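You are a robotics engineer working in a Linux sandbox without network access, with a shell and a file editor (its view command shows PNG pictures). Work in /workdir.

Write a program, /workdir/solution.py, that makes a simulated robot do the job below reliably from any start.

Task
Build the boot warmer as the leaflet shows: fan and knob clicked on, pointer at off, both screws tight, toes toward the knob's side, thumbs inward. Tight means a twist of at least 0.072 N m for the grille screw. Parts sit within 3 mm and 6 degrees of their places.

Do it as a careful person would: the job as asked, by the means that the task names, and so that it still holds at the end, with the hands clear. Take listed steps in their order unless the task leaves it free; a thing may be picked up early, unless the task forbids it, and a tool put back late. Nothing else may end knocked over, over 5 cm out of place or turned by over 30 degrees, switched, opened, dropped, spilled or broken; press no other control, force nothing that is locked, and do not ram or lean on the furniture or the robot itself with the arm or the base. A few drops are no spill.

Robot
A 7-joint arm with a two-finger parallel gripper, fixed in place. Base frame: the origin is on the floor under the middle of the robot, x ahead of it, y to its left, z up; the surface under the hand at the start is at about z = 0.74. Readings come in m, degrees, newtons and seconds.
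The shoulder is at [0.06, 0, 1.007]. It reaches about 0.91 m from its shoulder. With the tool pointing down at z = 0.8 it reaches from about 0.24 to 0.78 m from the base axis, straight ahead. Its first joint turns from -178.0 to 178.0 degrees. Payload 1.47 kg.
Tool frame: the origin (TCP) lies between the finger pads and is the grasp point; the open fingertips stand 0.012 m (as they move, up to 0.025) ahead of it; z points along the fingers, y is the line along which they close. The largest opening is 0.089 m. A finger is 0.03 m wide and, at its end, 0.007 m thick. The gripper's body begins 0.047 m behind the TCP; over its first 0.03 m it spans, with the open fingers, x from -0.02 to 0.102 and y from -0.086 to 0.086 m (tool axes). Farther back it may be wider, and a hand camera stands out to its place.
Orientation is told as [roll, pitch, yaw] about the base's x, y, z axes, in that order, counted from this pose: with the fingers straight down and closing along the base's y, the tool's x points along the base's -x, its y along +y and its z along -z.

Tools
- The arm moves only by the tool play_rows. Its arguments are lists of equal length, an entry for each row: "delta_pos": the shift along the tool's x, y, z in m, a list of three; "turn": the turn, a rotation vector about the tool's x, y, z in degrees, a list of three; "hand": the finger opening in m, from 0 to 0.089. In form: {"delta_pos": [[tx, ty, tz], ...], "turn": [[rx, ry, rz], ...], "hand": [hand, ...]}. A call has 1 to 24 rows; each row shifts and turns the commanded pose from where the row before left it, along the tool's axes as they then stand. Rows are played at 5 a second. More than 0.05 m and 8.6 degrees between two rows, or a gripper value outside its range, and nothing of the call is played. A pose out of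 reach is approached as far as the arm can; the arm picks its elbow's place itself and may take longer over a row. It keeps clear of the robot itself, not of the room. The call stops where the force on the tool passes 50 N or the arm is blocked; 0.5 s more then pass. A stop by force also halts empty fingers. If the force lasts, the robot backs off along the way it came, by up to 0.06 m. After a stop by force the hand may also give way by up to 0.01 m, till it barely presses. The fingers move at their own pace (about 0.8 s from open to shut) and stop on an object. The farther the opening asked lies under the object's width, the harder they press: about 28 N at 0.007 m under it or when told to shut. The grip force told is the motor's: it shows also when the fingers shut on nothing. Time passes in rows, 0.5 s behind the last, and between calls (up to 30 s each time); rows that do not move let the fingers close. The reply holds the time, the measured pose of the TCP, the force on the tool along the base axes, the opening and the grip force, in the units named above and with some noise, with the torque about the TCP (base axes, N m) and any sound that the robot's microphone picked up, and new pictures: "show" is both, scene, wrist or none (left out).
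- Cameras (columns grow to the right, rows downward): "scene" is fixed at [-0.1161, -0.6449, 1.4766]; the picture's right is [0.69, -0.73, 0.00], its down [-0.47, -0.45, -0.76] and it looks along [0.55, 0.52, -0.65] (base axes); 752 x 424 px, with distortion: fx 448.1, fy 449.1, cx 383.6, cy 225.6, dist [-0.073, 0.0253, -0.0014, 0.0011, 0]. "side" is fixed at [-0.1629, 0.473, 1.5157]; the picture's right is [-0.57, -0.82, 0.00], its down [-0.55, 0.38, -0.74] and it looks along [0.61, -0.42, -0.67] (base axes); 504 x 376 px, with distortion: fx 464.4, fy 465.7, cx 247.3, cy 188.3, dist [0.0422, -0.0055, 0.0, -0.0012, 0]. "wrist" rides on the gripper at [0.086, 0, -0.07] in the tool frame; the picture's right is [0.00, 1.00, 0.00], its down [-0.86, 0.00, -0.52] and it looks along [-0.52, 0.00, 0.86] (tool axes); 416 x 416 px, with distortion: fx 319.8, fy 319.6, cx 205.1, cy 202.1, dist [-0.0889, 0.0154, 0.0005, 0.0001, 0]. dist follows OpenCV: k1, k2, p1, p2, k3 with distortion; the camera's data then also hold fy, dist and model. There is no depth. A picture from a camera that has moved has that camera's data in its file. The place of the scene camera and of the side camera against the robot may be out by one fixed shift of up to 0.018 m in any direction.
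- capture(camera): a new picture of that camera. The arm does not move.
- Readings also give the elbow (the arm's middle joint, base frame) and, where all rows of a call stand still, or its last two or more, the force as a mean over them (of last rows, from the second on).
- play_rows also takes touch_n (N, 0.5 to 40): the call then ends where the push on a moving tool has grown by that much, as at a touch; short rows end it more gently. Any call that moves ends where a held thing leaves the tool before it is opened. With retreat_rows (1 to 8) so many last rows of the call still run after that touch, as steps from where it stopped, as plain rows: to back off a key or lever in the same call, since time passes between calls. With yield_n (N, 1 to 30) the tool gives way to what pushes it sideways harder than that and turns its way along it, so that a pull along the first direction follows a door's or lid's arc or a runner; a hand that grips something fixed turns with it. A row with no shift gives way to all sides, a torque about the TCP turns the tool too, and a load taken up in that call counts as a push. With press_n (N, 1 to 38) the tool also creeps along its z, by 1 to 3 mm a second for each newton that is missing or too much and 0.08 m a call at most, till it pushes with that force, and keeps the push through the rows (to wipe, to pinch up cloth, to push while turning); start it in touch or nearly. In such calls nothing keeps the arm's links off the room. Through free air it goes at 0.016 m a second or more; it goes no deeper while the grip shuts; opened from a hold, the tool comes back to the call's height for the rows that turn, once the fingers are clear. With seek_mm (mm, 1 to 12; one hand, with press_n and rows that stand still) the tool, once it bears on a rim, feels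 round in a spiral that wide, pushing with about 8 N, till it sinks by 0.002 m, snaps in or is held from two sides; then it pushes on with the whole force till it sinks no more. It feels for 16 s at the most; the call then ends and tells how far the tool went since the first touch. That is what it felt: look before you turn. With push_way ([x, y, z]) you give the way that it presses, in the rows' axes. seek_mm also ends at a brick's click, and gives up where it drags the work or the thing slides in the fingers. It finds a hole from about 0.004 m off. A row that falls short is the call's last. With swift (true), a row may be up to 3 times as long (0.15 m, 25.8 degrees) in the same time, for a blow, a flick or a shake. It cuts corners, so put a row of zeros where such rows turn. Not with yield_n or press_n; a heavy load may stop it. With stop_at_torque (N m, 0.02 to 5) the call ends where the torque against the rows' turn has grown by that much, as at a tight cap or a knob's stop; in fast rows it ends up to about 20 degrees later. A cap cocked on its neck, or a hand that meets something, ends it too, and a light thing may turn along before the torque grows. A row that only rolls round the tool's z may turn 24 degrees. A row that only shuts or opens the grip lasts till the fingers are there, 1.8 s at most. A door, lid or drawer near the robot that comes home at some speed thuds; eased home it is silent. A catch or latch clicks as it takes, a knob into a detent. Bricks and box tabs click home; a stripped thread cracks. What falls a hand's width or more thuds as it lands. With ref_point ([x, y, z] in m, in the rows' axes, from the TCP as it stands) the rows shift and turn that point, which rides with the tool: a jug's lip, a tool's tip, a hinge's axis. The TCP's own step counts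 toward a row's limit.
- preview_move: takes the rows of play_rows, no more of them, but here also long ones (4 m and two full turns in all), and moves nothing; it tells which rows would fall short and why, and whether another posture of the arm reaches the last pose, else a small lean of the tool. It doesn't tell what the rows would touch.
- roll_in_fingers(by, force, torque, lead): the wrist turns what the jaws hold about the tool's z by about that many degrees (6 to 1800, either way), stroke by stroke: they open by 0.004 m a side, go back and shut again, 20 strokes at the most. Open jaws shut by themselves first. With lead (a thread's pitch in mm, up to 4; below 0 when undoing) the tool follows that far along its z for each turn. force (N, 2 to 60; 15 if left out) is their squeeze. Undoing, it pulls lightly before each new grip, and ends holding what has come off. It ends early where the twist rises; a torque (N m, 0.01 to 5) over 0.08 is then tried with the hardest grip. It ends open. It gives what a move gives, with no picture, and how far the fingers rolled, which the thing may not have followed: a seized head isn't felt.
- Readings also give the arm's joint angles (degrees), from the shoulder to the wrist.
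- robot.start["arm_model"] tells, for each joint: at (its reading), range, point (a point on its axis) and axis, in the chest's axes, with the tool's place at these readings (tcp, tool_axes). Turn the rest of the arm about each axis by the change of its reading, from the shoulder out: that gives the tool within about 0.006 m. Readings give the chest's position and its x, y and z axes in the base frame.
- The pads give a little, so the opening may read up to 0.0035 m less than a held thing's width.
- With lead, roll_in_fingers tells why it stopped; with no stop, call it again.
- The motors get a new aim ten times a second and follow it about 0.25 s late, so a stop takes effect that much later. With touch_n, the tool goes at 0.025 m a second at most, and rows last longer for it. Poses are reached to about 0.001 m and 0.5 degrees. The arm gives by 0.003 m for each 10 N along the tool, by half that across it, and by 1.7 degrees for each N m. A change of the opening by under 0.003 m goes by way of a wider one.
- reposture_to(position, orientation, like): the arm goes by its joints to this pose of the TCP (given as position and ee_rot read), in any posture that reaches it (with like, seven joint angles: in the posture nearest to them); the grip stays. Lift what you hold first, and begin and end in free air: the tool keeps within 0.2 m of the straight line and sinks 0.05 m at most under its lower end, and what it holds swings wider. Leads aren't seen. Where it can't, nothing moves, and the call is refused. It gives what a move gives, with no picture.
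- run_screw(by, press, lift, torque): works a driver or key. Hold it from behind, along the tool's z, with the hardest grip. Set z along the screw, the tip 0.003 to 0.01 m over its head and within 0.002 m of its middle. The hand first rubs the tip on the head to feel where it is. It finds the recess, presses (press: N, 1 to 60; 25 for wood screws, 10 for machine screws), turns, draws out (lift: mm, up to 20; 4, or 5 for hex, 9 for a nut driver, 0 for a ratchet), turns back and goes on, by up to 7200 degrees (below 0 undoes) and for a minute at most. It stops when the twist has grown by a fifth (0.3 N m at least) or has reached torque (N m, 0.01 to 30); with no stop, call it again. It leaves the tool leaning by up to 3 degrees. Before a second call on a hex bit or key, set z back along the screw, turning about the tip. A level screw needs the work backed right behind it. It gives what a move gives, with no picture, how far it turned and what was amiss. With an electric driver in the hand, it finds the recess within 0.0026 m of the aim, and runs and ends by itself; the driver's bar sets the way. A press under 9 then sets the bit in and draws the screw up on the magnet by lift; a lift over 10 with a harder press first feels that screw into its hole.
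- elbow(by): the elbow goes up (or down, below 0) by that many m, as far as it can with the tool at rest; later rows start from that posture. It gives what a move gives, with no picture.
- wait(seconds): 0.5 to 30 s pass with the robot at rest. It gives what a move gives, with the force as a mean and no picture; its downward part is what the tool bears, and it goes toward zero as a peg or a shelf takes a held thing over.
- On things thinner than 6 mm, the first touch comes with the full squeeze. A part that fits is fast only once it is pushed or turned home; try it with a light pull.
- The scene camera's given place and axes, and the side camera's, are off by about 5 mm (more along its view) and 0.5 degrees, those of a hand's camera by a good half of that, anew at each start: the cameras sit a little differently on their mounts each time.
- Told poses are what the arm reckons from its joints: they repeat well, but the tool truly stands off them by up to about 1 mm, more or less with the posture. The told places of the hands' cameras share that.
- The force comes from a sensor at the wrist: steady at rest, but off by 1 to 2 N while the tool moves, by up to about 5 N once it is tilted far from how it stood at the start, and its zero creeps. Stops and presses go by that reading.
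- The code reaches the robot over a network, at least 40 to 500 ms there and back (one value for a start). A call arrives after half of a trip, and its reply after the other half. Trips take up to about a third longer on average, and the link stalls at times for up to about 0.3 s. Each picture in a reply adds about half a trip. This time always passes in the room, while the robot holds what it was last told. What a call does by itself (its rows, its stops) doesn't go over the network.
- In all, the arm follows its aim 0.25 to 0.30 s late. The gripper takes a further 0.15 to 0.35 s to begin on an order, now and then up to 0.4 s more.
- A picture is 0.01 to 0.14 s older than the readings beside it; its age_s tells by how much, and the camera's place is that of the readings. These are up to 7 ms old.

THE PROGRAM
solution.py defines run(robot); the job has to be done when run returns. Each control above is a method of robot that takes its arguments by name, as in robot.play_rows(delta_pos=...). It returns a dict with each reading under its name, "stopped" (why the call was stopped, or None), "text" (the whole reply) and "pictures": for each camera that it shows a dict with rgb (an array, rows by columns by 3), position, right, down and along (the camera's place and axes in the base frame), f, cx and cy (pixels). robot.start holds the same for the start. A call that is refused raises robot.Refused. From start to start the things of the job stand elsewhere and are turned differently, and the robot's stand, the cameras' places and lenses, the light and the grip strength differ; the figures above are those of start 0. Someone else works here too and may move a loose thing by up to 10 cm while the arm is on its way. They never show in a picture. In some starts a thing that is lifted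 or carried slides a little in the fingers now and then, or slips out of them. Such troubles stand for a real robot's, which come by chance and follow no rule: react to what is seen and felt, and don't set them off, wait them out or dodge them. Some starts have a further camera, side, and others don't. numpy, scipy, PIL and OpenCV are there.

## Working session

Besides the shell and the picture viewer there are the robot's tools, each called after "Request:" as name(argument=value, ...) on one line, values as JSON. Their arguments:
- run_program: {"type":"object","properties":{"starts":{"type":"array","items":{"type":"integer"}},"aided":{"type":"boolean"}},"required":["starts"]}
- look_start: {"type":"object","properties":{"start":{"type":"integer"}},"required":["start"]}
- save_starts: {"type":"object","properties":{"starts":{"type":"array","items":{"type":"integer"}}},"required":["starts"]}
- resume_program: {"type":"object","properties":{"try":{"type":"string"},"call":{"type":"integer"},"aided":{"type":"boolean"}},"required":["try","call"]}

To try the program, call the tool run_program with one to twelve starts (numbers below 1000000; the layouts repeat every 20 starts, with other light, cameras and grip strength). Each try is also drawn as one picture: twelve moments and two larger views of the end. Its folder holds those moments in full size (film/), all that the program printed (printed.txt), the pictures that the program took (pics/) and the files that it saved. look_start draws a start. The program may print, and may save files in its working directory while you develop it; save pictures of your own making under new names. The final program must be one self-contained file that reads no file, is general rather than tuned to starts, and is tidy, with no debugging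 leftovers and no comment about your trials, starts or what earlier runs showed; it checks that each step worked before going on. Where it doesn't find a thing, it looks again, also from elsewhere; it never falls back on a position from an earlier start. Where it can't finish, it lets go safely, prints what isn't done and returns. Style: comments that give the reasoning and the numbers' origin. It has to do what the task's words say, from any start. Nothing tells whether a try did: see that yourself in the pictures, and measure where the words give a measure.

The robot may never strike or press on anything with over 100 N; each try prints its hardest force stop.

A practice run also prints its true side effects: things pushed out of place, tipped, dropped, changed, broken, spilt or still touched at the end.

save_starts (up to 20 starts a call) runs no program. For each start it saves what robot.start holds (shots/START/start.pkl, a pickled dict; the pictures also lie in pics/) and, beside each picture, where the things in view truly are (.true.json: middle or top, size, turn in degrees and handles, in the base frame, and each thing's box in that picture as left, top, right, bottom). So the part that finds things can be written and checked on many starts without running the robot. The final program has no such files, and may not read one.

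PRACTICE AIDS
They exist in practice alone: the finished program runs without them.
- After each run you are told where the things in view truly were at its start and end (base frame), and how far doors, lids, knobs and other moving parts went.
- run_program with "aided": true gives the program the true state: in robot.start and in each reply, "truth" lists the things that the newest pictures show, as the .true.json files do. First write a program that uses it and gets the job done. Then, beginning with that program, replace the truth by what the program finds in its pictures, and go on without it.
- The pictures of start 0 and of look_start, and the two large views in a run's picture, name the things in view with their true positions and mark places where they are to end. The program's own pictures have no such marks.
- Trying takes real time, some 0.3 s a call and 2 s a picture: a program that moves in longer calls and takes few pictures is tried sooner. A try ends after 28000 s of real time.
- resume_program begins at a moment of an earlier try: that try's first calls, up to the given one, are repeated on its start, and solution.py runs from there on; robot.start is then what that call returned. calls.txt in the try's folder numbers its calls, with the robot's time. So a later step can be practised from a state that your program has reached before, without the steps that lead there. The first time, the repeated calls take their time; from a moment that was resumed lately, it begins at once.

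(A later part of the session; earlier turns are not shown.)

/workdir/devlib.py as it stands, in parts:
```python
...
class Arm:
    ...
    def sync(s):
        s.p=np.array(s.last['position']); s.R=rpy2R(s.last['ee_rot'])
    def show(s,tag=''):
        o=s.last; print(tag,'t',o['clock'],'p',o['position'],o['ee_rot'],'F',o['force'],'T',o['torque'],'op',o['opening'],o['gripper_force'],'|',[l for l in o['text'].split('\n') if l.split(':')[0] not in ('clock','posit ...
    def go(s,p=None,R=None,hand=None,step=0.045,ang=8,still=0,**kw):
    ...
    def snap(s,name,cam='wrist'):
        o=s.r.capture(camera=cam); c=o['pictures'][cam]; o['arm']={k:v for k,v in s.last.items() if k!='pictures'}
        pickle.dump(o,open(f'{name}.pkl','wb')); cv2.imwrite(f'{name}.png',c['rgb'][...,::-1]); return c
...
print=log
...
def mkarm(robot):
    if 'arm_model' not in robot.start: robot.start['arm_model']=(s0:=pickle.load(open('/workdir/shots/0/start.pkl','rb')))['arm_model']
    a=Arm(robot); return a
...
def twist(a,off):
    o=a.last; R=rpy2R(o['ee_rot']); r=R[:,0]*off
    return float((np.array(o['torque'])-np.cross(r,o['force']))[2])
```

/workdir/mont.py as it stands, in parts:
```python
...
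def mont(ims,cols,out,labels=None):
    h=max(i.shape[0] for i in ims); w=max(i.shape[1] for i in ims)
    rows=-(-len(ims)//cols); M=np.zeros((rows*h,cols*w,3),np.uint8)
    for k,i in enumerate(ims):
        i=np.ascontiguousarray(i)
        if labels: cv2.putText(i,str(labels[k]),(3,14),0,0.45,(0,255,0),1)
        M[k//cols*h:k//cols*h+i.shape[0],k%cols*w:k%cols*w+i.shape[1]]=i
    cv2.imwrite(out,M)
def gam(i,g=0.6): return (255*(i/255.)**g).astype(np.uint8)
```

```bash
cd /workdir && cat m1.py mfit.py bcal.py sl.sh ov.py mont.py; cat runs/010_start0/calls.txt | tail -70; ./sl.sh runs/010_start0/log.txt 220 | head -30
```

```text
from mfit import *
import os
def L(*pats): return [load(f[len('runs/'):-4]) for p in pats for f in sorted(glob.glob(f'runs/{p}.pkl'))]
V=np.vstack
def B(w,d,a,b,r=0,x=0,y=0): return V([oblong(w,d,a,r,x,y),oblong(w,d,b,r,x,y)])
def C(d,a,b,x=0,y=0): return V([circle(d,a,x,y),circle(d,b,x,y)])
def knob(d,h,d2,h2,px,pl,pw): return [V([C(d,0,h),circle(d2,h2)])],[Mark(oblong(pl,pw,h2,x=px),-1)]
def fan(d,h,r,bz,lean,th,ph,bl): 
    S=[C(d,0,h)]
    for k in range(7):
        b=V([oblong(r-7,th,bl,x=(r+7)/2,y=-lean),oblong(r-7,th,bz,x=(r+7)/2,y=lean)]); S.append(carry(spin(ph+k*360/7),b))
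    return S,[]
def grille(w,d,h,tw,tl,t0,t1,hw,hl,hh,sw,sl,sp,hd,hv): return [B(w,d,0,h),B(tw,tl,t0,t1),B(hw,hl,h,hh)],[Mark(oblong(sl,sw,h,y=k*sp)) for k in range(-3,4)]+[Mark(circle(hd,t1,0,s*hv)) for s in(-1,1)]
def pod(w,d,h,hw,hl,hh): return [B(w,d,0,h),B(hw,hl,h,hh)],[]
def collar(w,d,h,t,r,iw,idd,fz): return [B(w,d,0,h,r)],[Mark(oblong(w-2*t,d-2*t,h))]
def filt(w,h,c): return [V([B(w,w,c,h-c),B(w-2*c,w-2*c,0,h)])],[]
def tube(w,d,h,r,t): return [B(w,d,0,h,r)],[Mark(oblong(w-2*t,d-2*t,h),1)]
def screw(d,a,b,d2,s): return [V([C(d,a,b),circle(d2,20)]),C(s,0,a)],[]
def boot(w,d,h,w1,y1a,y1b,z1,r1,w2,y2a,y2b,z2,r2,w3,y3a,y3b,z3,r3,sy,sl,sx):
    return [B(w,d,0,h,1.5),V([oblong(w,d,h,1.5)]+[oblong(a,c-b,z,r,0,(b+c)/2) for a,b,c,z,r in[(w1,y1a,y1b,z1,r1),(w2,y2a,y2b,z2,r2),(w3,y3a,y3b,z3,r3)]])],[Mark(oblong(2,sl,z3,x=k*sx,y=sy),1) for k in(-1,0,1)]
def glove(w,d,h,w1,d1,z1,r1,w2,d2,z2,r2,w3,d3,z3,r3,ta,tz,tb,tzz,td):
    ax=unit(np.array([tb-ta,0,tzz-tz])); Rm=np.stack([np.cross([0,1,0],ax),[0,1,0],ax],1)
    th=V([circle(td,0,steps=12)@Rm.T+np.array(p)*MM for p in([ta,0,tz],[tb,0,tzz])])
    return [B(w,d,0,h,1.5),V([oblong(w,d,h,1.5)]+[oblong(a,b,z,r) for a,b,z,r in[(w1,d1,z1,r1),(w2,d2,z2,r2),(w3,d3,z3,r3)]]),th],[]
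S=lambda x,y,yaw:spin(yaw,[x,y,0.74])
J=dict(
knob=(knob,dict(d=32,h=18,d2=30,h2=20,px=-9,pl=14,pw=4),[(S(.3435,-.517,10),L('004_start0/knob?'))],['h2']),
fan=(fan,dict(d=16,h=24,r=24,bz=10,lean=3.5,th=1.5,ph=0,bl=0.5),[(S(.435,-.505,93),L('004_start0/fan?','006_start0/fanlow?'))],['ph']),
grille=(grille,dict(w=66,d=68,h=11.5,tw=22,tl=108,t0=1,t1=4,hw=8,hl=38,hh=25,sw=4.6,sl=59,sp=9,hd=6,hv=44),[(S(.382,-.262,-107),L('004_start0/grille?','006_start0/grillelow?'))],[]),
pod=(pod,dict(w=40,d=30,h=12,hw=6,hl=18,hh=36),[(S(.397,.423,121),L('006_start0/podlow?','005_start0/pod0','005_start0/collar?'))],[]),
collar=(collar,dict(w=58,d=50,h=12,t=3,r=2,iw=41,idd=31,fz=3),[(S(.575,.331,-77),L('006_start0/collar?'))],[]),
filt=(filt,dict(w=58,h=16,c=1.5),[(S(.338,-.38,76),L('004_start0/filt?'))],[]),
gtube=(tube,dict(w=25,d=19,h=65,r=2,t=2),[(S(.6,.26,-13),L('006_start0/gtube?'))],[]),
btube=(tube,dict(w=40,d=30,h=110,r=2,t=2),[(S(.382,.086,-9),L('004_start0/tip?'))],[]),
screw=(screw,dict(d=9,a=16,b=18.5,d2=6,s=4.8),[(S(.595,-.372,0),L('004_start0/s2?'))],[]),
boot=(boot,dict(w=47,d=37,h=20,w1=47,y1a=-36,y1b=20,z1=42,r1=12,w2=36,y2a=-52,y2b=16,z2=54,r2=14,w3=26,y3a=-48,y3b=0,z3=60,r3=9,sy=-34,sl=18,sx=7),[(S(.563+.0113,.184+.0113,-45),L('006_start0/boot?','006_start0/bootlow?'))],['z3']),
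glove=(glove,dict(w=32,d=26,h=20,w1=40,d1=22,z1=42,r1=6,w2=32,d2=15,z2=64,r2=5,w3=16,d3=10,z3=70,r3=3,ta=14,tz=30,tb=29,tzz=48,td=11),[(S(.511+.0056,-.255-.0033,150),L('004_start0/glove?','006_start0/glovelow?'))],['z3']))
ims=[]
for k in sys.argv[1:]:
    b,d,sets,fx=J[k]; sh,F=tune(b,d,sets,fx)
    ps=sets[0][1]; ims+=[overlay(ps[i],sh,F[0],270) for i in np.linspace(0,len(ps)-1,3 if len(sys.argv)>4 else 6).round().astype(int)]
mont(ims,6,'v/a.png')
import sys,glob,pickle
for f in ['a_geom','b0_hand','c_edges']: exec(open(f'/workdir/src/{f}.py').read())
from scipy.optimize import least_squares
from mont import mont,gam
H=np.array([-0.66,1.25,-3.75,-0.04,-0.26,0.12])
MOUNT=pose(H[:3]*MM,rotation(H[3:]).T)
st=pickle.load(open('/workdir/shots/0/start.pkl','rb'))
def cam_in_tool(st):
    m=st['arm_model']; A=np.array(st['chest axes']).T
    T=pose(A@m['tcp']+st['chest position'],Rotation.from_matrix(A@np.array(m['tool_axes']).T).as_matrix())
    return inverse(T)@Picture(st['pictures']['wrist']).told
CIT=cam_in_tool(st)
def load(f,mount=MOUNT):
    o=pickle.load(open('/workdir/runs/'+f+'.pkl','rb')); p=Picture(o['pictures']['wrist'],None,o.get('arm',{}).get('opening',0.089))
    p.tool=p.told@inverse(CIT); p.frame=p.told@mount; return p
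def overlay(p,shape,frame,size=280,g=0.75,others=(),half=None):
    c=p.project(carry(frame,shape.middle)); u=p.project(carry(frame,shape.corners)); h=half or max(18,np.abs(u-c).max()*1.15); k=size/2/h
    im=cv2.warpAffine(gam(p.rgb,g)[...,::-1].copy(),np.array([[k,0,size/2-k*c[0]],[0,k,size/2-k*c[1]]]),(size,size),flags=cv2.INTER_CUBIC)
    e=Edges(p,shape,frame,2,others)
    for q,w,o in zip(p.project(carry(frame,e.points)),e.weights,e.offsets):
        cv2.circle(im,tuple(((q-c)*k*8+size*4).astype(int)),8,(0,255,0) if abs(o)<.7 and w>.3 else (0,0,255),-1,cv2.LINE_AA,3)
    return im
def tune(build,d0,sets,fixed=(),prior=0.5):
    "build(d)->(list of point arrays, marks); sets=[(frame,pictures)]"
    keys=[k for k in d0 if k not in fixed]; d=dict(d0)
    def raw(d): s,m=build(**d); return np.vstack(list(s)+[k.ends[:,0] for k in m])
    def shp(d): s,m=build(**d); return Shape([Solid(a) for a in s],m)
    frames=[f for f,_ in sets]
    for reach in (5,4,3,2,2,2):
        sh=shp(d); V=raw(d); obs=[]
        ends=np.concatenate([s.ends for s in sh.solids]+[m.ends for m in sh.marks])
        idx=np.linalg.norm(ends[:,:,None]-V,axis=3).argmin(2); sp=ends[:,1]-ends[:,0]
        for i,(_,ps) in enumerate(sets):
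            if reach==5: frames[i],_=fit(sh,frames[i],ps,reaches=(8,5,3))
            for p in ps:
                e=Edges(p,sh,frames[i],reach)
                t=np.clip(np.einsum('nek,ek->ne',e.points[:,None]-ends[:,0],sp)/(sp**2).sum(1),0,1)
                j=np.linalg.norm(ends[:,0]+t[...,None]*sp-e.points[:,None],axis=2).argmin(1)
                obs.append((i,e,idx[j],t[np.arange(len(j)),j][:,None]))
        def res(x):
            V=raw({**d,**dict(zip(keys,x))}); r=[(x[:len(keys)]-[d0[k] for k in keys])*prior]
            F=[nudged(f,(x[len(keys)+3*i:][:3]*[MM,MM,.02])@LEVEL) for i,f in enumerate(frames)]
            for i,e,ij,t in obs:
                e.points=V[ij[:,0]]*(1-t)+V[ij[:,1]]*t; r.append(e.misses(F[i])*np.sqrt(e.weights))
            return np.concatenate(r)
        o=least_squares(res,np.r_[[d[k] for k in keys],np.zeros(3*len(sets))],loss='cauchy',f_scale=max(.4,reach/5),max_nfev=15)
        d.update(zip(keys,o.x)); frames=[nudged(f,(o.x[len(keys)+3*i:][:3]*[MM,MM,.02])@LEVEL) for i,f in enumerate(frames)]
    sh=shp(d)
    print(build.__name__,{k:round(float(v),1) for k,v in d.items()},'med',np.median(np.abs(o.fun)).round(2),[(np.round(f[:2,3]*1000,1).tolist(),round(float(heading(f[:,0])),1)) for f in frames])
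    return sh,frames
import sys,glob,pickle
exec(open('src/a_geom.py').read())
from scipy.optimize import least_squares
from scipy.ndimage import gaussian_filter1d
from camlib import project
from ov import ld,planeview,mont,gam
def corr(c,h):
    M=np.array([c['right'],c['down'],c['along']]); M=Rotation.from_matrix(M).as_matrix(); N=rotation(h[3:])@M
    return dict(c,position=c['position']+M.T@h[:3]*MM,right=N[0],down=N[1],along=N[2])
def loops(d):
    L=[]
    for s in(-1,1):
        L+=[oblong(d['bw'],d['bd'],0,0,s*d['bu'],d['bv']),oblong(d['gw'],d['gd'],0,0,s*d['gu'],d['gv']),circle(d['hd'],0,0,d['fv']+s*d['hv'],12)]
    L+=[oblong(d['fw'],d['fw'],0,0,0,d['fv']),oblong(d['W'],d['D'],0,d['r'],steps=5)]
    P=[];T=[];K=[]
    for k,l in enumerate(L):
        for a,b in zip(l,np.roll(l,-1,0)):
            n=1 if len(l)==12 or (len(l)>12 and np.linalg.norm(a-b)<0.05) else (8 if k<6 else 16 if k==6 else 30)
            for t in (np.linspace(.12,.88,n) if n>1 else [.5]): P.append(a+(b-a)*t);T.append(unit(b-a));K.append(k)
    return np.array(P),np.array(T),np.array(K)
if __name__=='__main__':
  d0=dict(bw=40.5,bd=30.5,bu=92.5,bv=51,gw=25.5,gd=19,gu=92.5,gv=-41,hd=5,fv=15,hv=44,fw=59,W=270,D=180,r=16)
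  keys=list(d0)
  for files in [sorted(glob.glob('runs/004_start0/base?.pkl')+glob.glob('runs/004_start0/drv?.pkl')),sorted(glob.glob('runs/006_start0/*ock?.pkl')+glob.glob('runs/006_start0/shaft?.pkl'))]:
    C=[ld(f) for f in files]
    x=np.r_[np.zeros(6),512,-51.5,790,-90,list(d0.values())]
    def model(x):
        P,T,K=loops(dict(zip(keys,x[10:]))); F=spin(x[9],x[6:9]*MM); return carry(F,P),T@F[:3,:3].T,K
    for reach in (10,6,3,2,2):
        P,T,K=model(x); obs=[]
        for c in C:
            cc=corr(c,x[:6]); U=project(cc,P); t=unit(project(cc,P+T*1e-4)-U+1e-12); n=np.stack([-t[:,1],t[:,0]],1)
            s=np.arange(-reach-2,reach+2.01,.25); G=(U[:,None]+s[:,None]*n[:,None]).astype(np.float32)
            g=c['rgb'].astype(np.float32).mean(2); pr=sum(cv2.remap(g,G[...,0]+np.float32(k*t[:,:1]),G[...,1]+np.float32(k*t[:,1:]),cv2.INTER_LINEAR) for k in(-.7,0,.7))/3
            gr=gaussian_filter1d(pr,3,1,order=1)[:,8:-8]*4; s=s[8:-8]; i=gr.argmax(1).clip(1,len(s)-2); r=np.arange(len(i))
            a,b,e=gr[r,i-1],gr[r,i],gr[r,i+1]; off=s[i]+.25*np.clip(.5*(a-e)/(a-2*b+e-1e-9),-1,1)
            ok=(b>2.5)&(U.min(1)>12)&(U.max(1)<404)&~((U[:,1]>245)&(np.abs(U[:,0]-205)>100))&(np.abs(off)<reach-.3)
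            if reach<5: ok&=(K!=7)|(b>10)
            obs.append((ok,(U+off[:,None]*n)[ok],n[ok]))
        def res(x):
            P,T,K=model(x)
            return np.concatenate([((project(corr(c,x[:6]),P[ok])-u)*n).sum(1) for c,(ok,u,n) in zip(C,obs)]+[x[:3]/30,x[3:6]/1,(x[10:]-list(d0.values()))*(.05 if reach<5 else 10)])
        o=least_squares(res,x,loss='cauchy',f_scale=max(.3,reach/6)); x=o.x
    print(len(o.fun),np.median(np.abs(o.fun)).round(3),x[:10].round(2).tolist(),{k:round(float(v),2) for k,v in zip(keys,x[10:])})
    print(' sd',(0.3*np.sqrt(np.diag(np.linalg.inv(o.jac.T@o.jac))))[:10].round(2))
#!/bin/bash
sed -e 's/the commanded pose now lies on the row.s line, as far along as the tool got//; s/the force on the tool changed by as much as was asked/TOUCH/; s/the commanded pose is now the measured one//; s/, /,/g' $1 | cut -c1-${2:-420}
import pickle,cv2,numpy as np
from camlib import *
from mont import *
def planeview(cam,O,ex,ey,x0,x1,y0,y1,res,g=0.7,grid=0.01):
    "picture of the plane O+x*ex+y*ey (x to the right, y up), with a grid"
    X,Y=np.meshgrid(np.arange(x0,x1,res),np.arange(y1,y0,-res))
    U=project(cam,np.asarray(O)+X[...,None]*np.asarray(ex)+Y[...,None]*np.asarray(ey)).astype(np.float32)
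    im=gam(cv2.remap(cam['rgb'],U[...,0],U[...,1],cv2.INTER_CUBIC),g)[...,::-1].copy()
    if grid:
        o=im.copy()
        for k in range(int(np.ceil(x0/grid)),int(x1/grid)+1):
            u=int(round((k*grid-x0)/res)); cv2.line(o,(u,0),(u,9999),(0,0,255) if k==0 else (255,200,0) if k%5 else (255,0,0),1)
        for k in range(int(np.ceil(y0/grid)),int(y1/grid)+1):
            v=int(round((y1-k*grid)/res)); cv2.line(o,(0,v),(9999,v),(0,0,255) if k==0 else (255,200,0) if k%5 else (255,0,0),1)
        im=cv2.addWeighted(im,0.7,o,0.3,0)
    return im
def ld(f,c='wrist'): return pickle.load(open(f,'rb'))['pictures'][c]
import cv2,numpy as np,sys
def mont(ims,cols,out,labels=None):
    h=max(i.shape[0] for i in ims); w=max(i.shape[1] for i in ims)
    rows=-(-len(ims)//cols); M=np.zeros((rows*h,cols*w,3),np.uint8)
    for k,i in enumerate(ims):
        i=np.ascontiguousarray(i)
        if labels: cv2.putText(i,str(labels[k]),(3,14),0,0.45,(0,255,0),1)
        M[k//cols*h:k//cols*h+i.shape[0],k%cols*w:k%cols*w+i.shape[1]]=i
    cv2.imwrite(out,M)
def gam(i,g=0.6): return (255*(i/255.)**g).astype(np.uint8)
126 192.8 s play_rows
127 195.2 s play_rows
128 196.8 s play_rows
129 199.0 s play_rows
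130 199.1 s capture
131 200.4 s play_rows
132 202.6 s play_rows
133 204.3 s play_rows
134 206.5 s play_rows
135 208.3 s play_rows
136 210.6 s play_rows
137 212.2 s play_rows
138 214.4 s play_rows
139 215.7 s play_rows
140 217.9 s play_rows
141 223.0 s play_rows
142 223.1 s capture
143 228.2 s play_rows
144 233.2 s play_rows
145 238.5 s play_rows
146 243.1 s play_rows
147 247.8 s play_rows
148 247.8 s capture
149 253.2 s play_rows
150 258.0 s play_rows
151 263.7 s play_rows
152 268.5 s play_rows
153 274.0 s play_rows
154 274.1 s capture
155 279.2 s play_rows
156 284.0 s play_rows
157 287.9 s play_rows
158 292.7 s play_rows
159 297.4 s play_rows
160 297.4 s capture
161 302.4 s play_rows
162 307.2 s play_rows
163 312.1 s play_rows
164 316.9 s play_rows
165 321.7 s play_rows
166 321.8 s capture
167 326.7 s play_rows
168 331.8 s play_rows
169 336.6 s play_rows
170 341.7 s play_rows
171 346.5 s play_rows
172 346.6 s capture
173 351.7 s play_rows
174 356.6 s play_rows
175 361.4 s play_rows
176 366.2 s play_rows
177 371.3 s play_rows
178 371.4 s capture
179 376.3 s play_rows
180 381.1 s play_rows
181 386.4 s play_rows
182 391.2 s play_rows
183 396.3 s play_rows
184 396.4 s capture
185 401.5 s play_rows
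186 406.5 s play_rows
187 411.4 s play_rows
188 416.2 s play_rows
189 421.0 s play_rows
190 421.1 s capture
191 426.0 s play_rows
192 431.1 s play_rows
193 435.9 s play_rows
194 441.0 s play_rows
195 441.1 s capture
0 223.0 0.003 [-1.1,1.2,-0.1] [0.06,0.02,0.01] [0.4744,-0.046,0.8274] [-0.1,-0.2,154.8] 0.0087 None []
1 228.2 0.002 [0.0,1.8,-0.5] [0.07,-0.06,0.02] [0.4747,-0.0462,0.8273] [-0.2,0.0,154.8] 0.0087 None []
2 233.2 0.0 [-1.3,2.6,0.0] [0.07,-0.01,0.02] [0.4746,-0.046,0.8269] [0.1,-0.1,154.9] 0.0087 None []
3 238.5 -0.002 [0.3,2.1,-0.6] [-0.02,-0.03,0.02] [0.475,-0.0463,0.8275] [0.0,-0.1,155.1] 0.0087 None []
4 243.1 0.009 [-1.4,1.8,-0.2] [0.1,-0.03,0.02] [0.4746,-0.0461,0.8272] [-0.1,-0.3,154.8] 0.0087 None []
5 247.8 -0.018 [-0.1,-0.2,4.8] [-0.22,0.1,-0.02] [0.4755,-0.0465,0.8305] [0.0,0.4,154.9] 0.0 None []
6 253.2 0.02 [-1.4,2.7,0.1] [0.02,-0.07,0.04] [0.4745,-0.0462,0.8272] [0.0,-0.4,154.9] 0.0087 None []
7 258.0 0.018 [-2.3,-0.7,4.5] [0.0,-0.06,0.0] [0.4753,-0.047,0.8296] [0.3,0.2,154.8] 0.0 None []
8 263.7 0.014 [-2.5,1.8,0.8] [0.15,0.07,0.02] [0.4744,-0.046,0.8274] [0.1,0.0,154.8] 0.0087 None []
9 268.5 0.006 [-1.3,0.0,4.7] [0.02,-0.01,0.0] [0.4751,-0.0469,0.8294] [0.2,0.3,155.0] 0.0 None []
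10 274.0 0.004 [-1.7,2.4,0.1] [0.08,0.06,0.02] [0.4742,-0.046,0.8273] [-0.3,-0.3,154.9] 0.0087 None []
11 279.2 0.011 [0.1,-0.1,2.3] [-0.12,-0.14,0.01] [0.4752,-0.047,0.8295] [0.1,0.0,154.8] 0.0 None []
12 284.0 0.027 [-0.7,2.6,0.4] [0.08,-0.07,0.05] [0.4747,-0.0464,0.8273] [0.1,-0.1,154.9] 0.0087 None []
13 287.9 0.008 [-0.1,0.2,0.2] [-0.05,-0.01,0.01] [0.474,-0.0546,0.8293] [-0.2,0.1,-160.9] 0.0 stopped in row 11: the held thing left the tool;  []
14 292.7 0.005 [-0.4,0.3,0.1] [-0.04,-0.05,0.01] [0.4742,-0.0551,0.8293] [-0.1,0.1,-160.6] 0.0 None []
15 297.4 0.007 [-0.2,0.2,-0.3] [-0.03,-0.03,0.01] [0.4741,-0.0549,0.8293] [-0.2,0.2,-160.7] 0.0 None []
16 302.4 0.006 [-0.4,0.2,0.1] [-0.03,-0.06,0.01] [0.4741,-0.0548,0.8293] [-0.4,0.0,-160.5] 0.0 None []
17 307.2 0.012 [-0.6,-0.4,-0.2] [0.06,-0.09,0.01] [0.4742,-0.0547,0.8295] [-0.1,0.2,-160.7] 0.0 None []
18 312.1 0.022 [0.0,-0.2,-0.1] [0.03,-0.01,0.02] [0.4739,-0.0549,0.8293] [-0.3,0.1,-160.6] 0.0 None []
19 316.9 0.016 [-0.1,-0.6,-0.1] [0.1,-0.02,0.01] [0.4743,-0.0552,0.8295] [-0.1,0.2,-160.6] 0.0 None []
20 321.7 0.006 [-0.4,0.2,0.3] [-0.03,-0.06,0.01] [0.4744,-0.0547,0.8295] [-0.2,0.1,-160.6] 0.0 None []
21 326.7 0.02 [-0.2,-0.1,0.2] [0.01,-0.02,0.02] [0.4741,-0.0546,0.8294] [-0.3,0.0,-160.5] 0.0 None []
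22 331.8 0.009 [-0.2,0.0,0.3] [0.01,-0.04,0.01] [0.4739,-0.0555,0.8293] [0.0,0.1,-160.4] 0.0 None []
23 336.6 0.007 [-0.5,0.1,0.4] [0.0,-0.07,0.01] [0.4739,-0.055,0.8294] [-0.1,0.1,-160.8] 0.0 None []
24 341.7 0.012 [-0.9,0.5,0.3] [-0.07,-0.14,0.02] [0.4741,-0.0551,0.8293] [-0.2,0.0,-160.6] 0.0 None []
25 346.5 0.014 [-0.6,0.4,0.3] [-0.06,-0.09,0.02] [0.474,-0.0557,0.8293] [-0.3,0.3,-160.8] 0.0 None []
26 351.7 0.008 [-0.3,0.1,0.1] [-0.02,-0.05,0.01] [0.4743,-0.0551,0.8293] [-0.3,0.0,-160.7] 0.0 None []
27 356.6 0.006 [-0.5,0.2,0.2] [-0.03,-0.07,0.01] [0.4742,-0.0555,0.8296] [-0.2,0.0,-160.9] 0.0 None []
28 361.4 0.012 [0.2,-0.1,0.3] [0.01,0.03,0.01] [0.474,-0.0555,0.8293] [-0.1,-0.2,-160.8] 0.0 None []
29 366.2 0.006 [-0.2,0.3,-0.1] [-0.05,-0.03,0.01] [0.4743,-0.0552,0.8293] [-0.4,0.1,-160.7] 0.0 None []
```

View /workdir/start0/pics/000_scene.png

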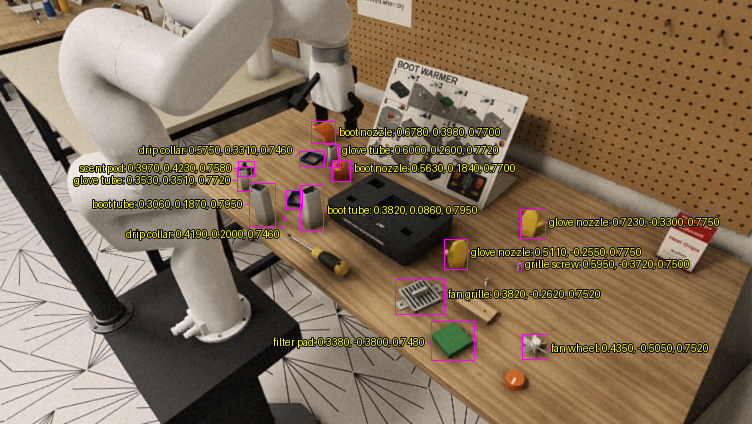

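```bash
cd /workdir && ls runs/010_start0 runs/009_start0 | head -60; python3 -c "
import cv2
from mont import *
ims=[gam(cv2.resize(cv2.imread(f'runs/010_start0/{n}.png')[150:350,105:305],None,fx=2.4,fy=2.4,interpolation=cv2.INTER_CUBIC),0.7) for n in ['roll0','roll10','roll15']]
mont(ims,3,'v/a.png')"
```

```text
runs/009_start0:
calls.txt
end.pkl
end.png
film
film.png
log.txt
pics
printed.txt
roll0.pkl
roll0.png
roll3.pkl
roll3.png
roll6.pkl
roll6.png
roll9.pkl
roll9.png
screw_held.pkl
screw_held.png
screw_in.pkl
screw_in.png
screw_over.pkl
screw_over.png
solution.py

runs/010_start0:
calls.txt
end.pkl
end.png
film
film.png
log.txt
pics
printed.txt
roll0.pkl
roll0.png
roll10.pkl
roll10.png
roll15.pkl
roll15.png
roll20.pkl
roll20.png
roll25.pkl
roll25.png
roll30.pkl
roll30.png
roll35.pkl
roll35.png
roll40.pkl
roll40.png
roll5.pkl
roll5.png
solution.py
```

View /workdir/v/a.png

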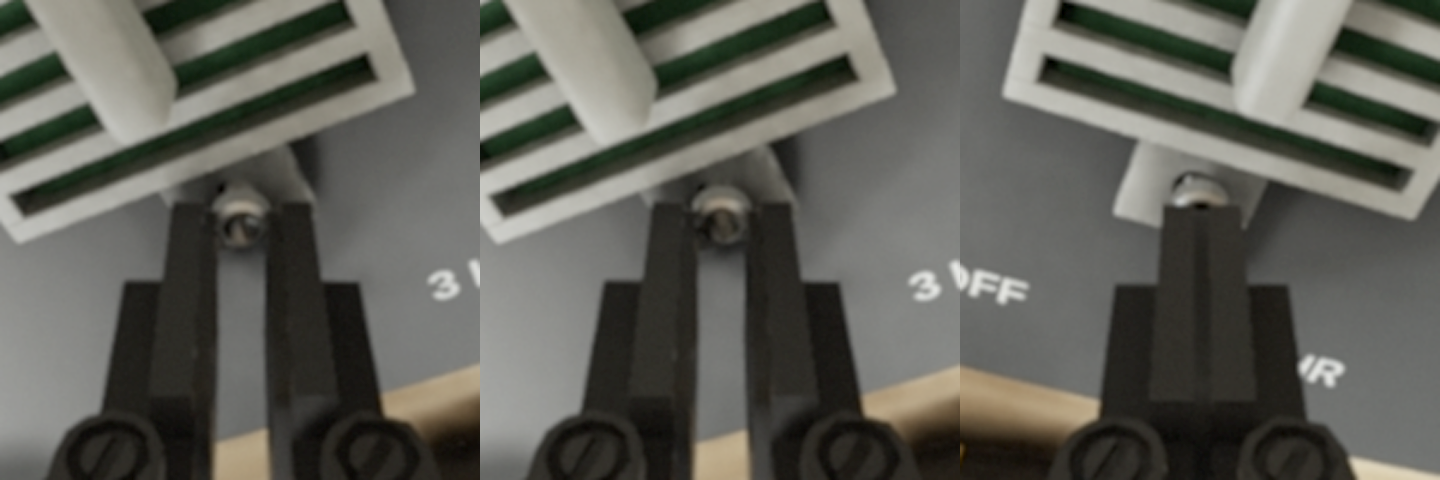

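```bash
cd /workdir && cat > solution.py <<'E'
import sys; sys.path.insert(0,'/workdir')
from devlib import *
def run(robot):
    a=mkarm(robot); off=0.011; z=[0,0,0]
    a.show('start')
    a.go(hand=0.0125,still=1); a.sync(); a.show('open')
    a.go([a.p[0],a.p[1],0.8250],still=2); a.show('low')
    hit=0
    for i in range(40):
        k=6; T=[z]+[[0,0,-50/k]]*k+[z]+[[0,0,50/k]]*k+[z]*2; Hh=[0.0125]*(k+1)+[0.001]*(k+3)
        a.last=o=robot.play_rows(delta_pos=[z]*len(T),turn=T,hand=Hh,ref_point=[off,0,0])
        print(i,o['clock'],round(twist(a,off),3),o['force'],o['torque'],o['position'],o['ee_rot'],o['opening'],o['gripper_force'],o['stopped'],[l for l in o['text'].split('\n') if 'heard' in l])
        if i%5==0: a.snap(f'roll{i}')
        if abs(twist(a,off))>0.06: hit+=1
        if hit>=3 or o['stopped']: break
    a.snap('end')
    a.go(hand=0.0125,still=1); a.sync(); a.go(a.p+[0,0,0.05])
E
```

```text
(no output)
```

Request:
resume_program(try="runs/010_start0", call=156, aided=true)

```text
start 0: the program ran to its end; ended at 360 s after 22 calls; force stops 0; side effects: none; picture: runs/011_start0/film.png
truly, at the start (base frame, m): filter pad middle [0.338, -0.38, 0.748], turned 76.0 degrees; fan grille middle [0.382, -0.262, 0.752], turned -107.0 degrees; scent pod middle [0.359, 0.294, 0.758], turned 134.0 degrees; boot tube middle [0.306, 0.187, 0.795], turned 103.0 degrees; drip collar middle [0.575, 0.331, 0.746], turned -77.0 degrees; boot nozzle middle [0.563, 0.184, 0.77], turned -45.0 degrees; glove tube middle [0.353, 0.351, 0.772], turned 153.0 degrees; glove nozzle middle [0.511, -0.255, 0.775], turned 150.0 degrees; scent pod middle [0.397, 0.423, 0.758], turned 121.0 degrees; boot tube middle [0.382, 0.086, 0.795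], turned -9.0 degrees; drip collar middle [0.419, 0.2, 0.746], turned 31.0 degrees; boot nozzle middle [0.678, 0.398, 0.77], turned -114.0 degrees; glove tube middle [0.6, 0.26, 0.772], turned -13.0 degrees; glove nozzle middle [0.723, -0.33, 0.775], turned -73.0 degrees; fan wheel middle [0.435, -0.505, 0.752], turned 93.0 degrees; grille screw middle [0.595, -0.372, 0.75], turned -135.0 degrees
truly, at the end (base frame, m): filter pad middle [0.529, -0.051, 0.795], turned 90.0 degrees; fan grille middle [0.53, -0.05, 0.807], turned -90.0 degrees; scent pod middle [0.359, 0.294, 0.758], turned 134.0 degrees; boot tube middle [0.306, 0.187, 0.795], turned 103.0 degrees; drip collar middle [0.575, 0.331, 0.746], turned -77.0 degrees; boot nozzle middle [0.563, 0.184, 0.77], turned -45.0 degrees; glove tube middle [0.353, 0.351, 0.772], turned 153.0 degrees; glove nozzle middle [0.511, -0.255, 0.775], turned 150.0 degrees; scent pod middle [0.397, 0.423, 0.758], turned 121.0 degrees; boot tube middle [0.382, 0.086, 0.795], turned -9.0 degrees; drip collar middle [0.419, 0.2, 0.746], turned 31.0 degrees; boot nozzle middle [0.678, 0.398, 0.77], turned -114.0 degrees; glove tube middle [0.6, 0.26, 0.772], turned -13.0 degrees; glove nozzle middle [0.723, -0.33, 0.775], turned -73.0 degrees; grille screw middle [0.485, -0.05, 0.794], turned -138.0 degrees; grille screw middle [0.507, -0.345, 0.75], turned -56.0 degrees
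```

```bash
cd /workdir && ./sl.sh runs/011_start0/log.txt 240; python3 -c "
import cv2,glob
from mont import *
ims=[gam(cv2.resize(cv2.imread(n)[150:350,105:305],None,fx=2.0,fy=2.0,interpolation=cv2.INTER_CUBIC),0.7) for n in sorted(glob.glob('runs/011_start0/roll*.png'))+['runs/011_start0/end.png']]
mont(ims,4,'v/a.png')"
```

```text
start t 284.0 p [0.4749,-0.0463,0.8271] [0.1,-0.1,154.9] F [-0.7,2.6,0.4] T [0.08,-0.07,0.05] op 0.0087 27.5 | []
open t 285.3 p [0.4749,-0.0463,0.8271] [0.1,-0.1,154.9] F [-0.4,-0.1,-0.3] T [0.02,-0.06,0.01] op 0.012 0.0 | ['mean force: [-0.52,0.69,-0.05]']
low t 286.6 p [0.475,-0.0464,0.8253] [0.1,-0.1,154.9] F [-0.2,0.1,-0.3] T [-0.01,-0.03,0.02] op 0.012 0.1 | ['mean force: [-0.3,-0.06,-0.1]']
0 291.3 0.012 [0.5,2.6,0.3] [0.04,-0.01,0.04] [0.4747,-0.0464,0.8253] [-0.1,-0.2,154.7] 0.0087 28.1 None []
1 296.4 0.005 [-1.4,3.2,0.7] [0.03,0.0,0.03] [0.4746,-0.0462,0.8252] [0.2,-0.1,154.9] 0.0087 27.8 None []
2 301.2 0.012 [-0.5,1.0,0.0] [0.02,0.01,0.02] [0.4745,-0.0463,0.8255] [-0.1,-0.2,155.0] 0.0087 27.8 None []
3 306.2 -0.002 [-0.7,1.5,0.1] [0.01,-0.12,0.01] [0.4747,-0.0463,0.8255] [0.2,-0.1,154.9] 0.0087 28.0 None []
4 311.3 0.015 [-1.7,1.3,0.1] [0.09,-0.07,0.02] [0.4745,-0.0463,0.8255] [0.1,-0.4,155.2] 0.0087 27.7 None []
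5 316.1 0.006 [-1.4,2.1,0.1] [0.07,-0.02,0.02] [0.4745,-0.0464,0.8253] [-0.2,0.0,155.1] 0.0087 27.5 None []
6 321.1 0.014 [0.0,1.6,0.4] [0.12,-0.16,0.03] [0.4749,-0.0465,0.8254] [0.0,0.0,155.2] 0.0087 28.1 None []
7 327.0 0.02 [-1.3,0.6,-0.2] [0.02,0.03,0.02] [0.4747,-0.0463,0.8251] [0.1,-0.5,155.1] 0.0087 27.7 None []
8 332.0 0.002 [0.7,2.5,0.2] [0.06,-0.01,0.03] [0.4749,-0.0465,0.8266] [0.1,0.2,154.8] 0.0085 27.6 None []
9 337.1 0.004 [-0.5,-1.2,3.1] [-0.06,-0.08,-0.01] [0.4744,-0.0472,0.828] [0.2,0.2,154.9] 0.0 21.9 None []
10 342.1 0.02 [-1.2,-0.4,3.8] [-0.09,-0.09,0.01] [0.4753,-0.0475,0.828] [0.0,0.1,154.8] 0.0 21.9 None []
11 347.7 0.012 [0.0,-1.2,2.3] [0.03,-0.09,0.0] [0.4747,-0.0467,0.828] [0.2,0.0,155.0] 0.0 22.3 None []
12 352.7 0.028 [-1.6,0.0,3.1] [-0.05,-0.12,0.02] [0.4749,-0.0468,0.8279] [0.0,-0.1,154.7] 0.0 21.9 None []
13 356.8 0.015 [-0.4,0.4,0.7] [0.0,-0.06,0.02] [0.4737,-0.0538,0.8279] [0.1,0.2,-172.7] 0.0 22.6 stopped in row 12: the held thing left the tool;  []
```

View /workdir/v/a.png

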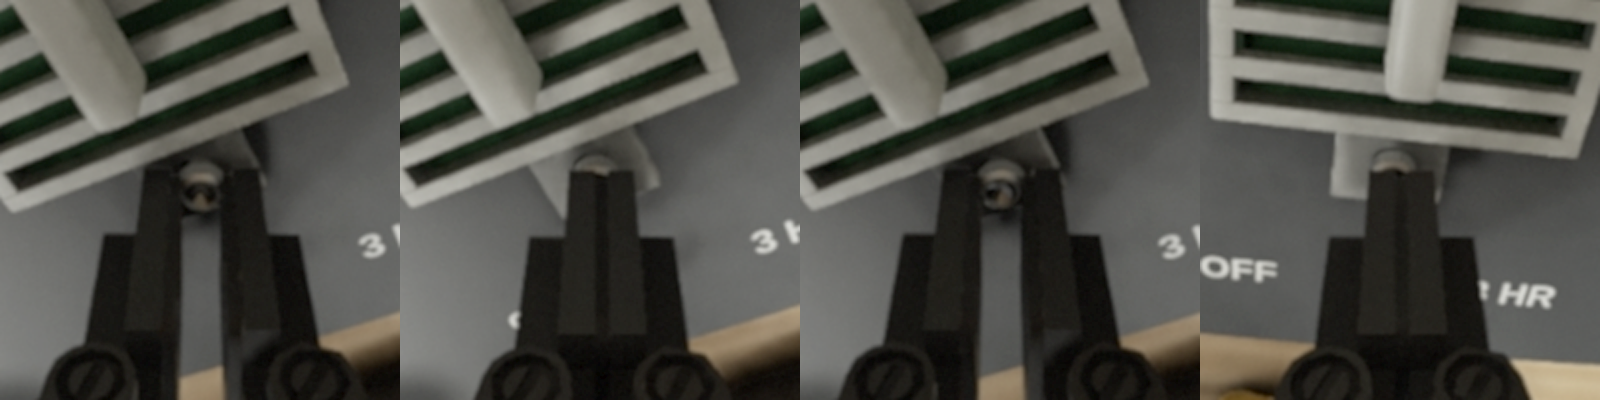

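```bash
cd /workdir && tail -22 runs/011_start0/calls.txt | head -14; cat > solution.py <<'E'
import sys; sys.path.insert(0,'/workdir')
from devlib import *
def run(robot):
    a=mkarm(robot); off=0.011; z=[0,0,0]
    a.show('start')
    a.go(hand=0.0125,still=1); a.sync(); a.show('open')
    a.go([a.p[0],a.p[1],0.8200],touch_n=1.5,step=0.001); a.show('touch')
    a.go(still=3); a.show('rest')
    hit=0
    for i in range(14):
        k=6; T=[z]+[[0,0,-50/k]]*k+[z]*2; Hh=[0.0125]*(k+3)
        a.last=o=robot.play_rows(delta_pos=[z]*len(T),turn=T,hand=Hh,ref_point=[off,0,0])
        print('  open',round(twist(a,off),3),o['force'],o['torque'],o['position'])
        T=[z]*3; Hh=[0.001]*3
        a.last=o=robot.play_rows(delta_pos=[z]*len(T),turn=T,hand=Hh,ref_point=[off,0,0])
        print('  shut',round(twist(a,off),3),o['force'],o['torque'],o['position'],o['opening'])
        T=[[0,0,50/k]]*k+[z]*2; Hh=[0.001]*(k+2)
        a.last=o=robot.play_rows(delta_pos=[z]*len(T),turn=T,hand=Hh,ref_point=[off,0,0])
        print(i,o['clock'],round(twist(a,off),3),o['force'],o['torque'],o['position'],o['ee_rot'],o['opening'],o['gripper_force'],o['stopped'],[l for l in o['text'].split('\n') if 'heard' in l])
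        a.snap(f'roll{i}')
        if abs(twist(a,off))>0.06: hit+=1
        if hit>=4 or o['stopped']: break
    a.snap('end')
    a.go(hand=0.0125,still=1); a.sync(); a.go(a.p+[0,0,0.05])
E
```

```text
157 285.3 s play_rows
158 286.6 s play_rows
159 291.3 s play_rows
160 291.4 s capture
161 296.4 s play_rows
162 301.2 s play_rows
163 306.2 s play_rows
164 311.3 s play_rows
165 316.1 s play_rows
166 316.2 s capture
167 321.1 s play_rows
168 327.0 s play_rows
169 332.0 s play_rows
170 337.1 s play_rows
```

Request:
resume_program(try="runs/011_start0", call=168, aided=true)

```text
start 0: the program ran to its end; ended at 430 s after 62 calls; force stops 0; side effects: none; picture: runs/012_start0/film.png
truly, at the start (base frame, m): filter pad middle [0.338, -0.38, 0.748], turned 76.0 degrees; fan grille middle [0.382, -0.262, 0.752], turned -107.0 degrees; scent pod middle [0.359, 0.294, 0.758], turned 134.0 degrees; boot tube middle [0.306, 0.187, 0.795], turned 103.0 degrees; drip collar middle [0.575, 0.331, 0.746], turned -77.0 degrees; boot nozzle middle [0.563, 0.184, 0.77], turned -45.0 degrees; glove tube middle [0.353, 0.351, 0.772], turned 153.0 degrees; glove nozzle middle [0.511, -0.255, 0.775], turned 150.0 degrees; scent pod middle [0.397, 0.423, 0.758], turned 121.0 degrees; boot tube middle [0.382, 0.086, 0.795], turned -9.0 degrees; drip collar middle [0.419, 0.2, 0.746], turned 31.0 degrees; boot nozzle middle [0.678, 0.398, 0.77], turned -114.0 degrees; glove tube middle [0.6, 0.26, 0.772], turned -13.0 degrees; glove nozzle middle [0.723, -0.33, 0.775], turned -73.0 degrees; fan wheel middle [0.435, -0.505, 0.752], turned 93.0 degrees; grille screw middle [0.595, -0.372, 0.75], turned -135.0 degrees
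truly, at the end (base frame, m): filter pad middle [0.529, -0.051, 0.795], turned 90.0 degrees; fan grille middle [0.53, -0.05, 0.807], turned -90.0 degrees; scent pod middle [0.359, 0.294, 0.758], turned 134.0 degrees; boot tube middle [0.306, 0.187, 0.795], turned 103.0 degrees; drip collar middle [0.575, 0.331, 0.746], turned -77.0 degrees; boot nozzle middle [0.563, 0.184, 0.77], turned -45.0 degrees; glove tube middle [0.353, 0.351, 0.772], turned 153.0 degrees; glove nozzle middle [0.511, -0.255, 0.775], turned 150.0 degrees; scent pod middle [0.397, 0.423, 0.758], turned 121.0 degrees; boot tube middle [0.382, 0.086, 0.795], turned -9.0 degrees; drip collar middle [0.419, 0.2, 0.746], turned 31.0 degrees; boot nozzle middle [0.678, 0.398, 0.77], turned -114.0 degrees; glove tube middle [0.6, 0.26, 0.772], turned -13.0 degrees; glove nozzle middle [0.723, -0.33, 0.775], turned -73.0 degrees; grille screw middle [0.485, -0.05, 0.793], turned -59.0 degrees; grille screw middle [0.507, -0.345, 0.75], turned -56.0 degrees
```

```bash
cd /workdir && ./sl.sh runs/012_start0/log.txt 240; python3 -c "
import cv2,glob
from mont import *
ims=[gam(cv2.resize(cv2.imread(f'runs/012_start0/roll{n}.png')[215:275,175:235],None,fx=3.6,fy=3.6,interpolation=cv2.INTER_CUBIC),0.6) for n in range(14)]
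mont(ims,7,'v/a.png')"
```

```text
start t 327.0 p [0.4748,-0.0462,0.8249] [0.1,-0.5,155.1] F [-1.3,0.6,-0.2] T [0.02,0.03,0.02] op 0.0087 28.1 | ['mean force: [-0.76,1.24,0.03]']
open t 329.2 p [0.4745,-0.0464,0.8258] [-0.1,0.2,155.1] F [-0.3,0.0,0.1] T [0.0,-0.05,0.01] op 0.0124 0.1 | ['mean force: [-0.57,0.24,-0.61]']
touch t 330.6 p [0.4743,-0.0464,0.8242] [-0.1,0.2,155.1] F [-0.7,0.1,0.7] T [-0.02,-0.08,0.01] op 0.0124 0.1 | ["stopped in row 4: TOUCH; "]
rest t 332.0 p [0.4744,-0.0464,0.8242] [-0.2,0.2,155.1] F [-0.4,0.4,0.5] T [-0.05,-0.04,0.01] op 0.0124 0.0 | ['mean force: [-0.52,0.19,0.62]']
  open 0.008 [-0.7,-0.1,-0.3] [0.01,-0.1,0.01] [0.4743,-0.056,0.8244]
  shut 0.012 [-1.2,1.2,0.7] [0.0,-0.12,0.03] [0.4742,-0.0557,0.8244] 0.0087
0 338.3 0.02 [-1.1,2.5,0.9] [0.07,-0.06,0.04] [0.4744,-0.0461,0.8244] [0.1,-0.2,155.0] 0.0087 28.0 None []
  open 0.011 [-0.4,-0.3,0.0] [0.04,-0.06,0.01] [0.4744,-0.0551,0.8242]
  shut 0.02 [-0.4,-0.2,0.3] [0.03,-0.06,0.02] [0.4745,-0.0553,0.8241] 0.0087
1 345.2 0.012 [-0.1,1.9,-0.1] [-0.05,-0.13,0.03] [0.4747,-0.0463,0.8242] [0.2,-0.1,155.0] 0.0087 27.7 None []
  open 0.02 [0.1,0.0,0.0] [0.0,0.01,0.02] [0.4746,-0.0561,0.8241]
  shut 0.022 [-0.5,0.6,0.6] [-0.04,0.04,0.03] [0.4743,-0.0556,0.8241] 0.0087
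2 352.1 0.025 [-0.2,2.6,0.1] [0.05,-0.12,0.05] [0.4746,-0.0461,0.8239] [0.0,-0.2,154.8] 0.0087 28.1 None []
  open 0.006 [-0.4,0.2,0.0] [-0.04,-0.06,0.01] [0.4746,-0.0554,0.8241]
  shut 0.008 [-0.3,0.1,0.0] [-0.06,-0.07,0.01] [0.4747,-0.0554,0.8241] 0.0087
3 359.2 0.002 [0.3,1.7,0.6] [0.02,0.03,0.02] [0.4745,-0.0461,0.824] [0.1,-0.2,155.1] 0.0087 27.2 None []
  open 0.016 [0.0,0.4,0.2] [-0.05,0.0,0.02] [0.4748,-0.0559,0.8242]
  shut 0.025 [-1.5,1.8,0.1] [0.06,-0.08,0.05] [0.4746,-0.0555,0.8242] 0.0087
4 365.9 0.022 [0.3,2.7,0.5] [0.05,-0.02,0.05] [0.4746,-0.0462,0.8241] [0.0,-0.2,154.6] 0.0087 27.4 None []
  open 0.019 [-0.3,0.0,0.0] [0.01,-0.05,0.02] [0.4744,-0.0563,0.8243]
  shut 0.017 [-0.5,2.1,0.1] [-0.02,-0.02,0.04] [0.4741,-0.0555,0.8242] 0.0087
5 372.8 0.023 [-2.0,2.6,0.0] [0.04,-0.05,0.04] [0.4741,-0.046,0.8241] [0.2,0.0,154.8] 0.0087 28.0 None []
  open 0.02 [-0.7,-0.3,0.3] [0.05,-0.1,0.02] [0.4745,-0.0558,0.8241]
  shut 0.018 [-0.9,0.8,0.1] [0.01,-0.07,0.03] [0.4744,-0.0556,0.8241] 0.0087
6 379.9 0.007 [-1.1,2.8,0.3] [-0.01,-0.06,0.03] [0.4747,-0.0462,0.8242] [0.2,0.0,155.1] 0.0087 27.9 None []
  open 0.016 [-0.3,0.3,0.0] [-0.05,-0.04,0.02] [0.4742,-0.0555,0.8243]
  shut 0.007 [0.0,0.3,0.1] [-0.02,-0.04,0.01] [0.4741,-0.0555,0.8242] 0.0087
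7 386.6 0.02 [-0.1,1.0,-0.1] [0.01,-0.03,0.03] [0.4744,-0.0462,0.8242] [-0.1,0.1,155.0] 0.0087 28.7 None []
  open 0.016 [-0.3,0.3,-0.1] [-0.04,-0.05,0.02] [0.4744,-0.0564,0.8244]
  shut 0.016 [-0.4,0.2,-0.2] [0.03,-0.02,0.02] [0.4742,-0.0559,0.8241] 0.0087
8 393.5 0.008 [-2.2,1.2,0.4] [0.02,-0.01,0.01] [0.4743,-0.0459,0.8243] [0.1,-0.2,155.1] 0.0087 28.0 None []
  open 0.013 [-0.8,0.3,-0.2] [-0.06,-0.11,0.02] [0.4747,-0.0557,0.8242]
  shut 0.019 [-1.5,1.4,0.5] [0.01,-0.09,0.04] [0.4746,-0.0554,0.8242] 0.0087
9 400.3 0.015 [-0.5,2.7,0.0] [0.04,-0.08,0.04] [0.4746,-0.0463,0.8241] [0.1,-0.2,154.9] 0.0087 27.5 None []
  open 0.017 [-0.7,0.0,0.4] [0.0,-0.1,0.02] [0.4748,-0.0555,0.8244]
  shut 0.017 [-0.7,0.0,0.7] [-0.02,-0.09,0.02] [0.4747,-0.0555,0.8243] 0.0087
10 407.1 0.007 [-0.4,1.5,-0.3] [0.03,-0.09,0.02] [0.4742,-0.0462,0.8243] [-0.3,0.0,155.0] 0.0087 27.8 None []
  open 0.017 [-0.5,0.1,0.1] [-0.01,-0.08,0.02] [0.4745,-0.0559,0.8244]
  shut 0.009 [-0.9,1.7,0.1] [-0.04,-0.01,0.03] [0.4744,-0.0556,0.8243] 0.0087
11 414.0 -0.017 [0.3,1.6,0.4] [0.02,-0.07,0.0] [0.4749,-0.0462,0.8243] [-0.1,-0.1,155.0] 0.0087 27.7 None []
  open 0.017 [-0.2,0.2,0.6] [-0.03,-0.03,0.02] [0.4743,-0.0553,0.8243]
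  shut 0.014 [0.3,-0.3,0.6] [-0.06,0.0,0.01] [0.4744,-0.0554,0.8243] 0.0087
12 420.8 0.016 [-1.0,2.9,0.5] [0.02,-0.1,0.04] [0.4743,-0.046,0.8243] [0.1,-0.3,154.8] 0.0087 27.9 None []
  open 0.016 [-0.5,0.2,0.1] [-0.02,-0.07,0.02] [0.4745,-0.0561,0.8243]
  shut 0.015 [-1.1,2.0,-0.3] [0.03,-0.03,0.04] [0.4743,-0.0557,0.8242] 0.0087
13 427.7 0.002 [-0.2,2.9,0.3] [0.02,-0.07,0.03] [0.4744,-0.0463,0.8244] [0.0,-0.2,155.0] 0.0087 27.9 None []
```

View /workdir/v/a.png

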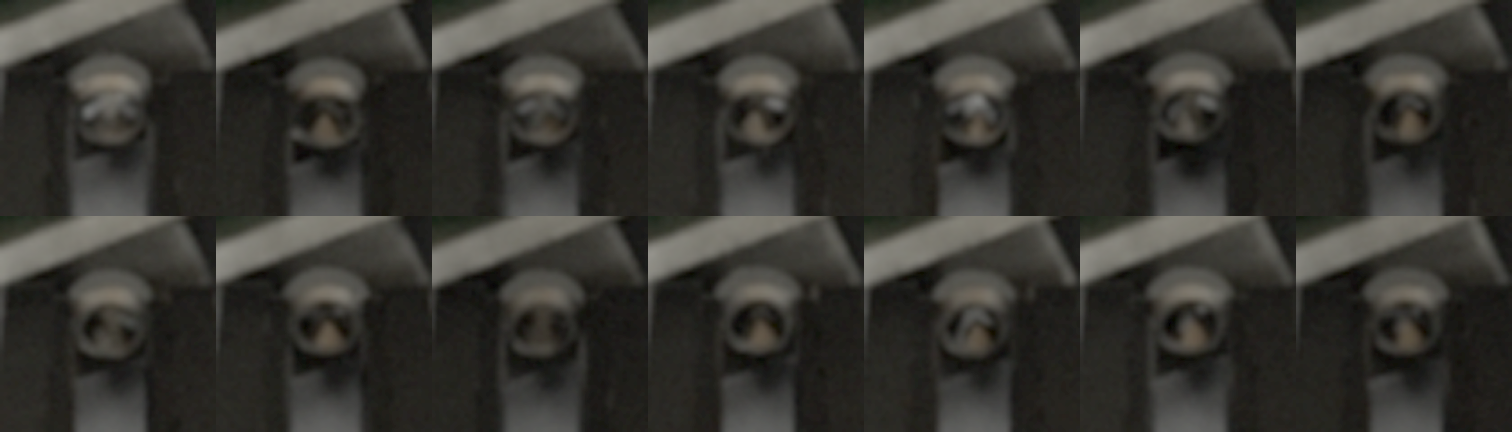

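```bash
cd /workdir && tail -5 runs/012_start0/calls.txt; cat > solution.py <<'E'
import sys; sys.path.insert(0,'/workdir')
from devlib import *
def run(robot):
    a=mkarm(robot); off=0.011; z=[0,0,0]
    a.show('start'); print(robot.start.get('truth'))
    hit=0
    for i in range(24):
        k=6; T=[z]+[[0,0,-50/k]]*k+[z]+[[0,0,50/k]]*k+[z]*2; Hh=[0.0125]*(k+1)+[0.001]*(k+3)
        a.last=o=robot.play_rows(delta_pos=[z]*len(T),turn=T,hand=Hh,ref_point=[off,0,0])
        print(i,o['clock'],round(twist(a,off),3),o['force'],o['torque'],o['position'],o['ee_rot'],o['opening'],o['gripper_force'],o['stopped'],[l for l in o['text'].split('\n') if 'heard' in l])
        c=robot.capture(camera='wrist'); cv2.imwrite(f'roll{i}.png',c['pictures']['wrist']['rgb'][...,::-1]); print('    ',[t for t in c['truth'] if 'screw' in str(t)])
        if abs(twist(a,off))>0.06: hit+=1
        if hit>=5 or o['stopped']: break
    a.snap('end')
    a.go(hand=0.0125,still=1); a.sync(); a.go(a.p+[0,0,0.05])
E
```

```text
226 427.7 s play_rows
227 427.8 s capture
228 428.0 s capture
229 429.3 s play_rows
230 430.3 s play_rows
```

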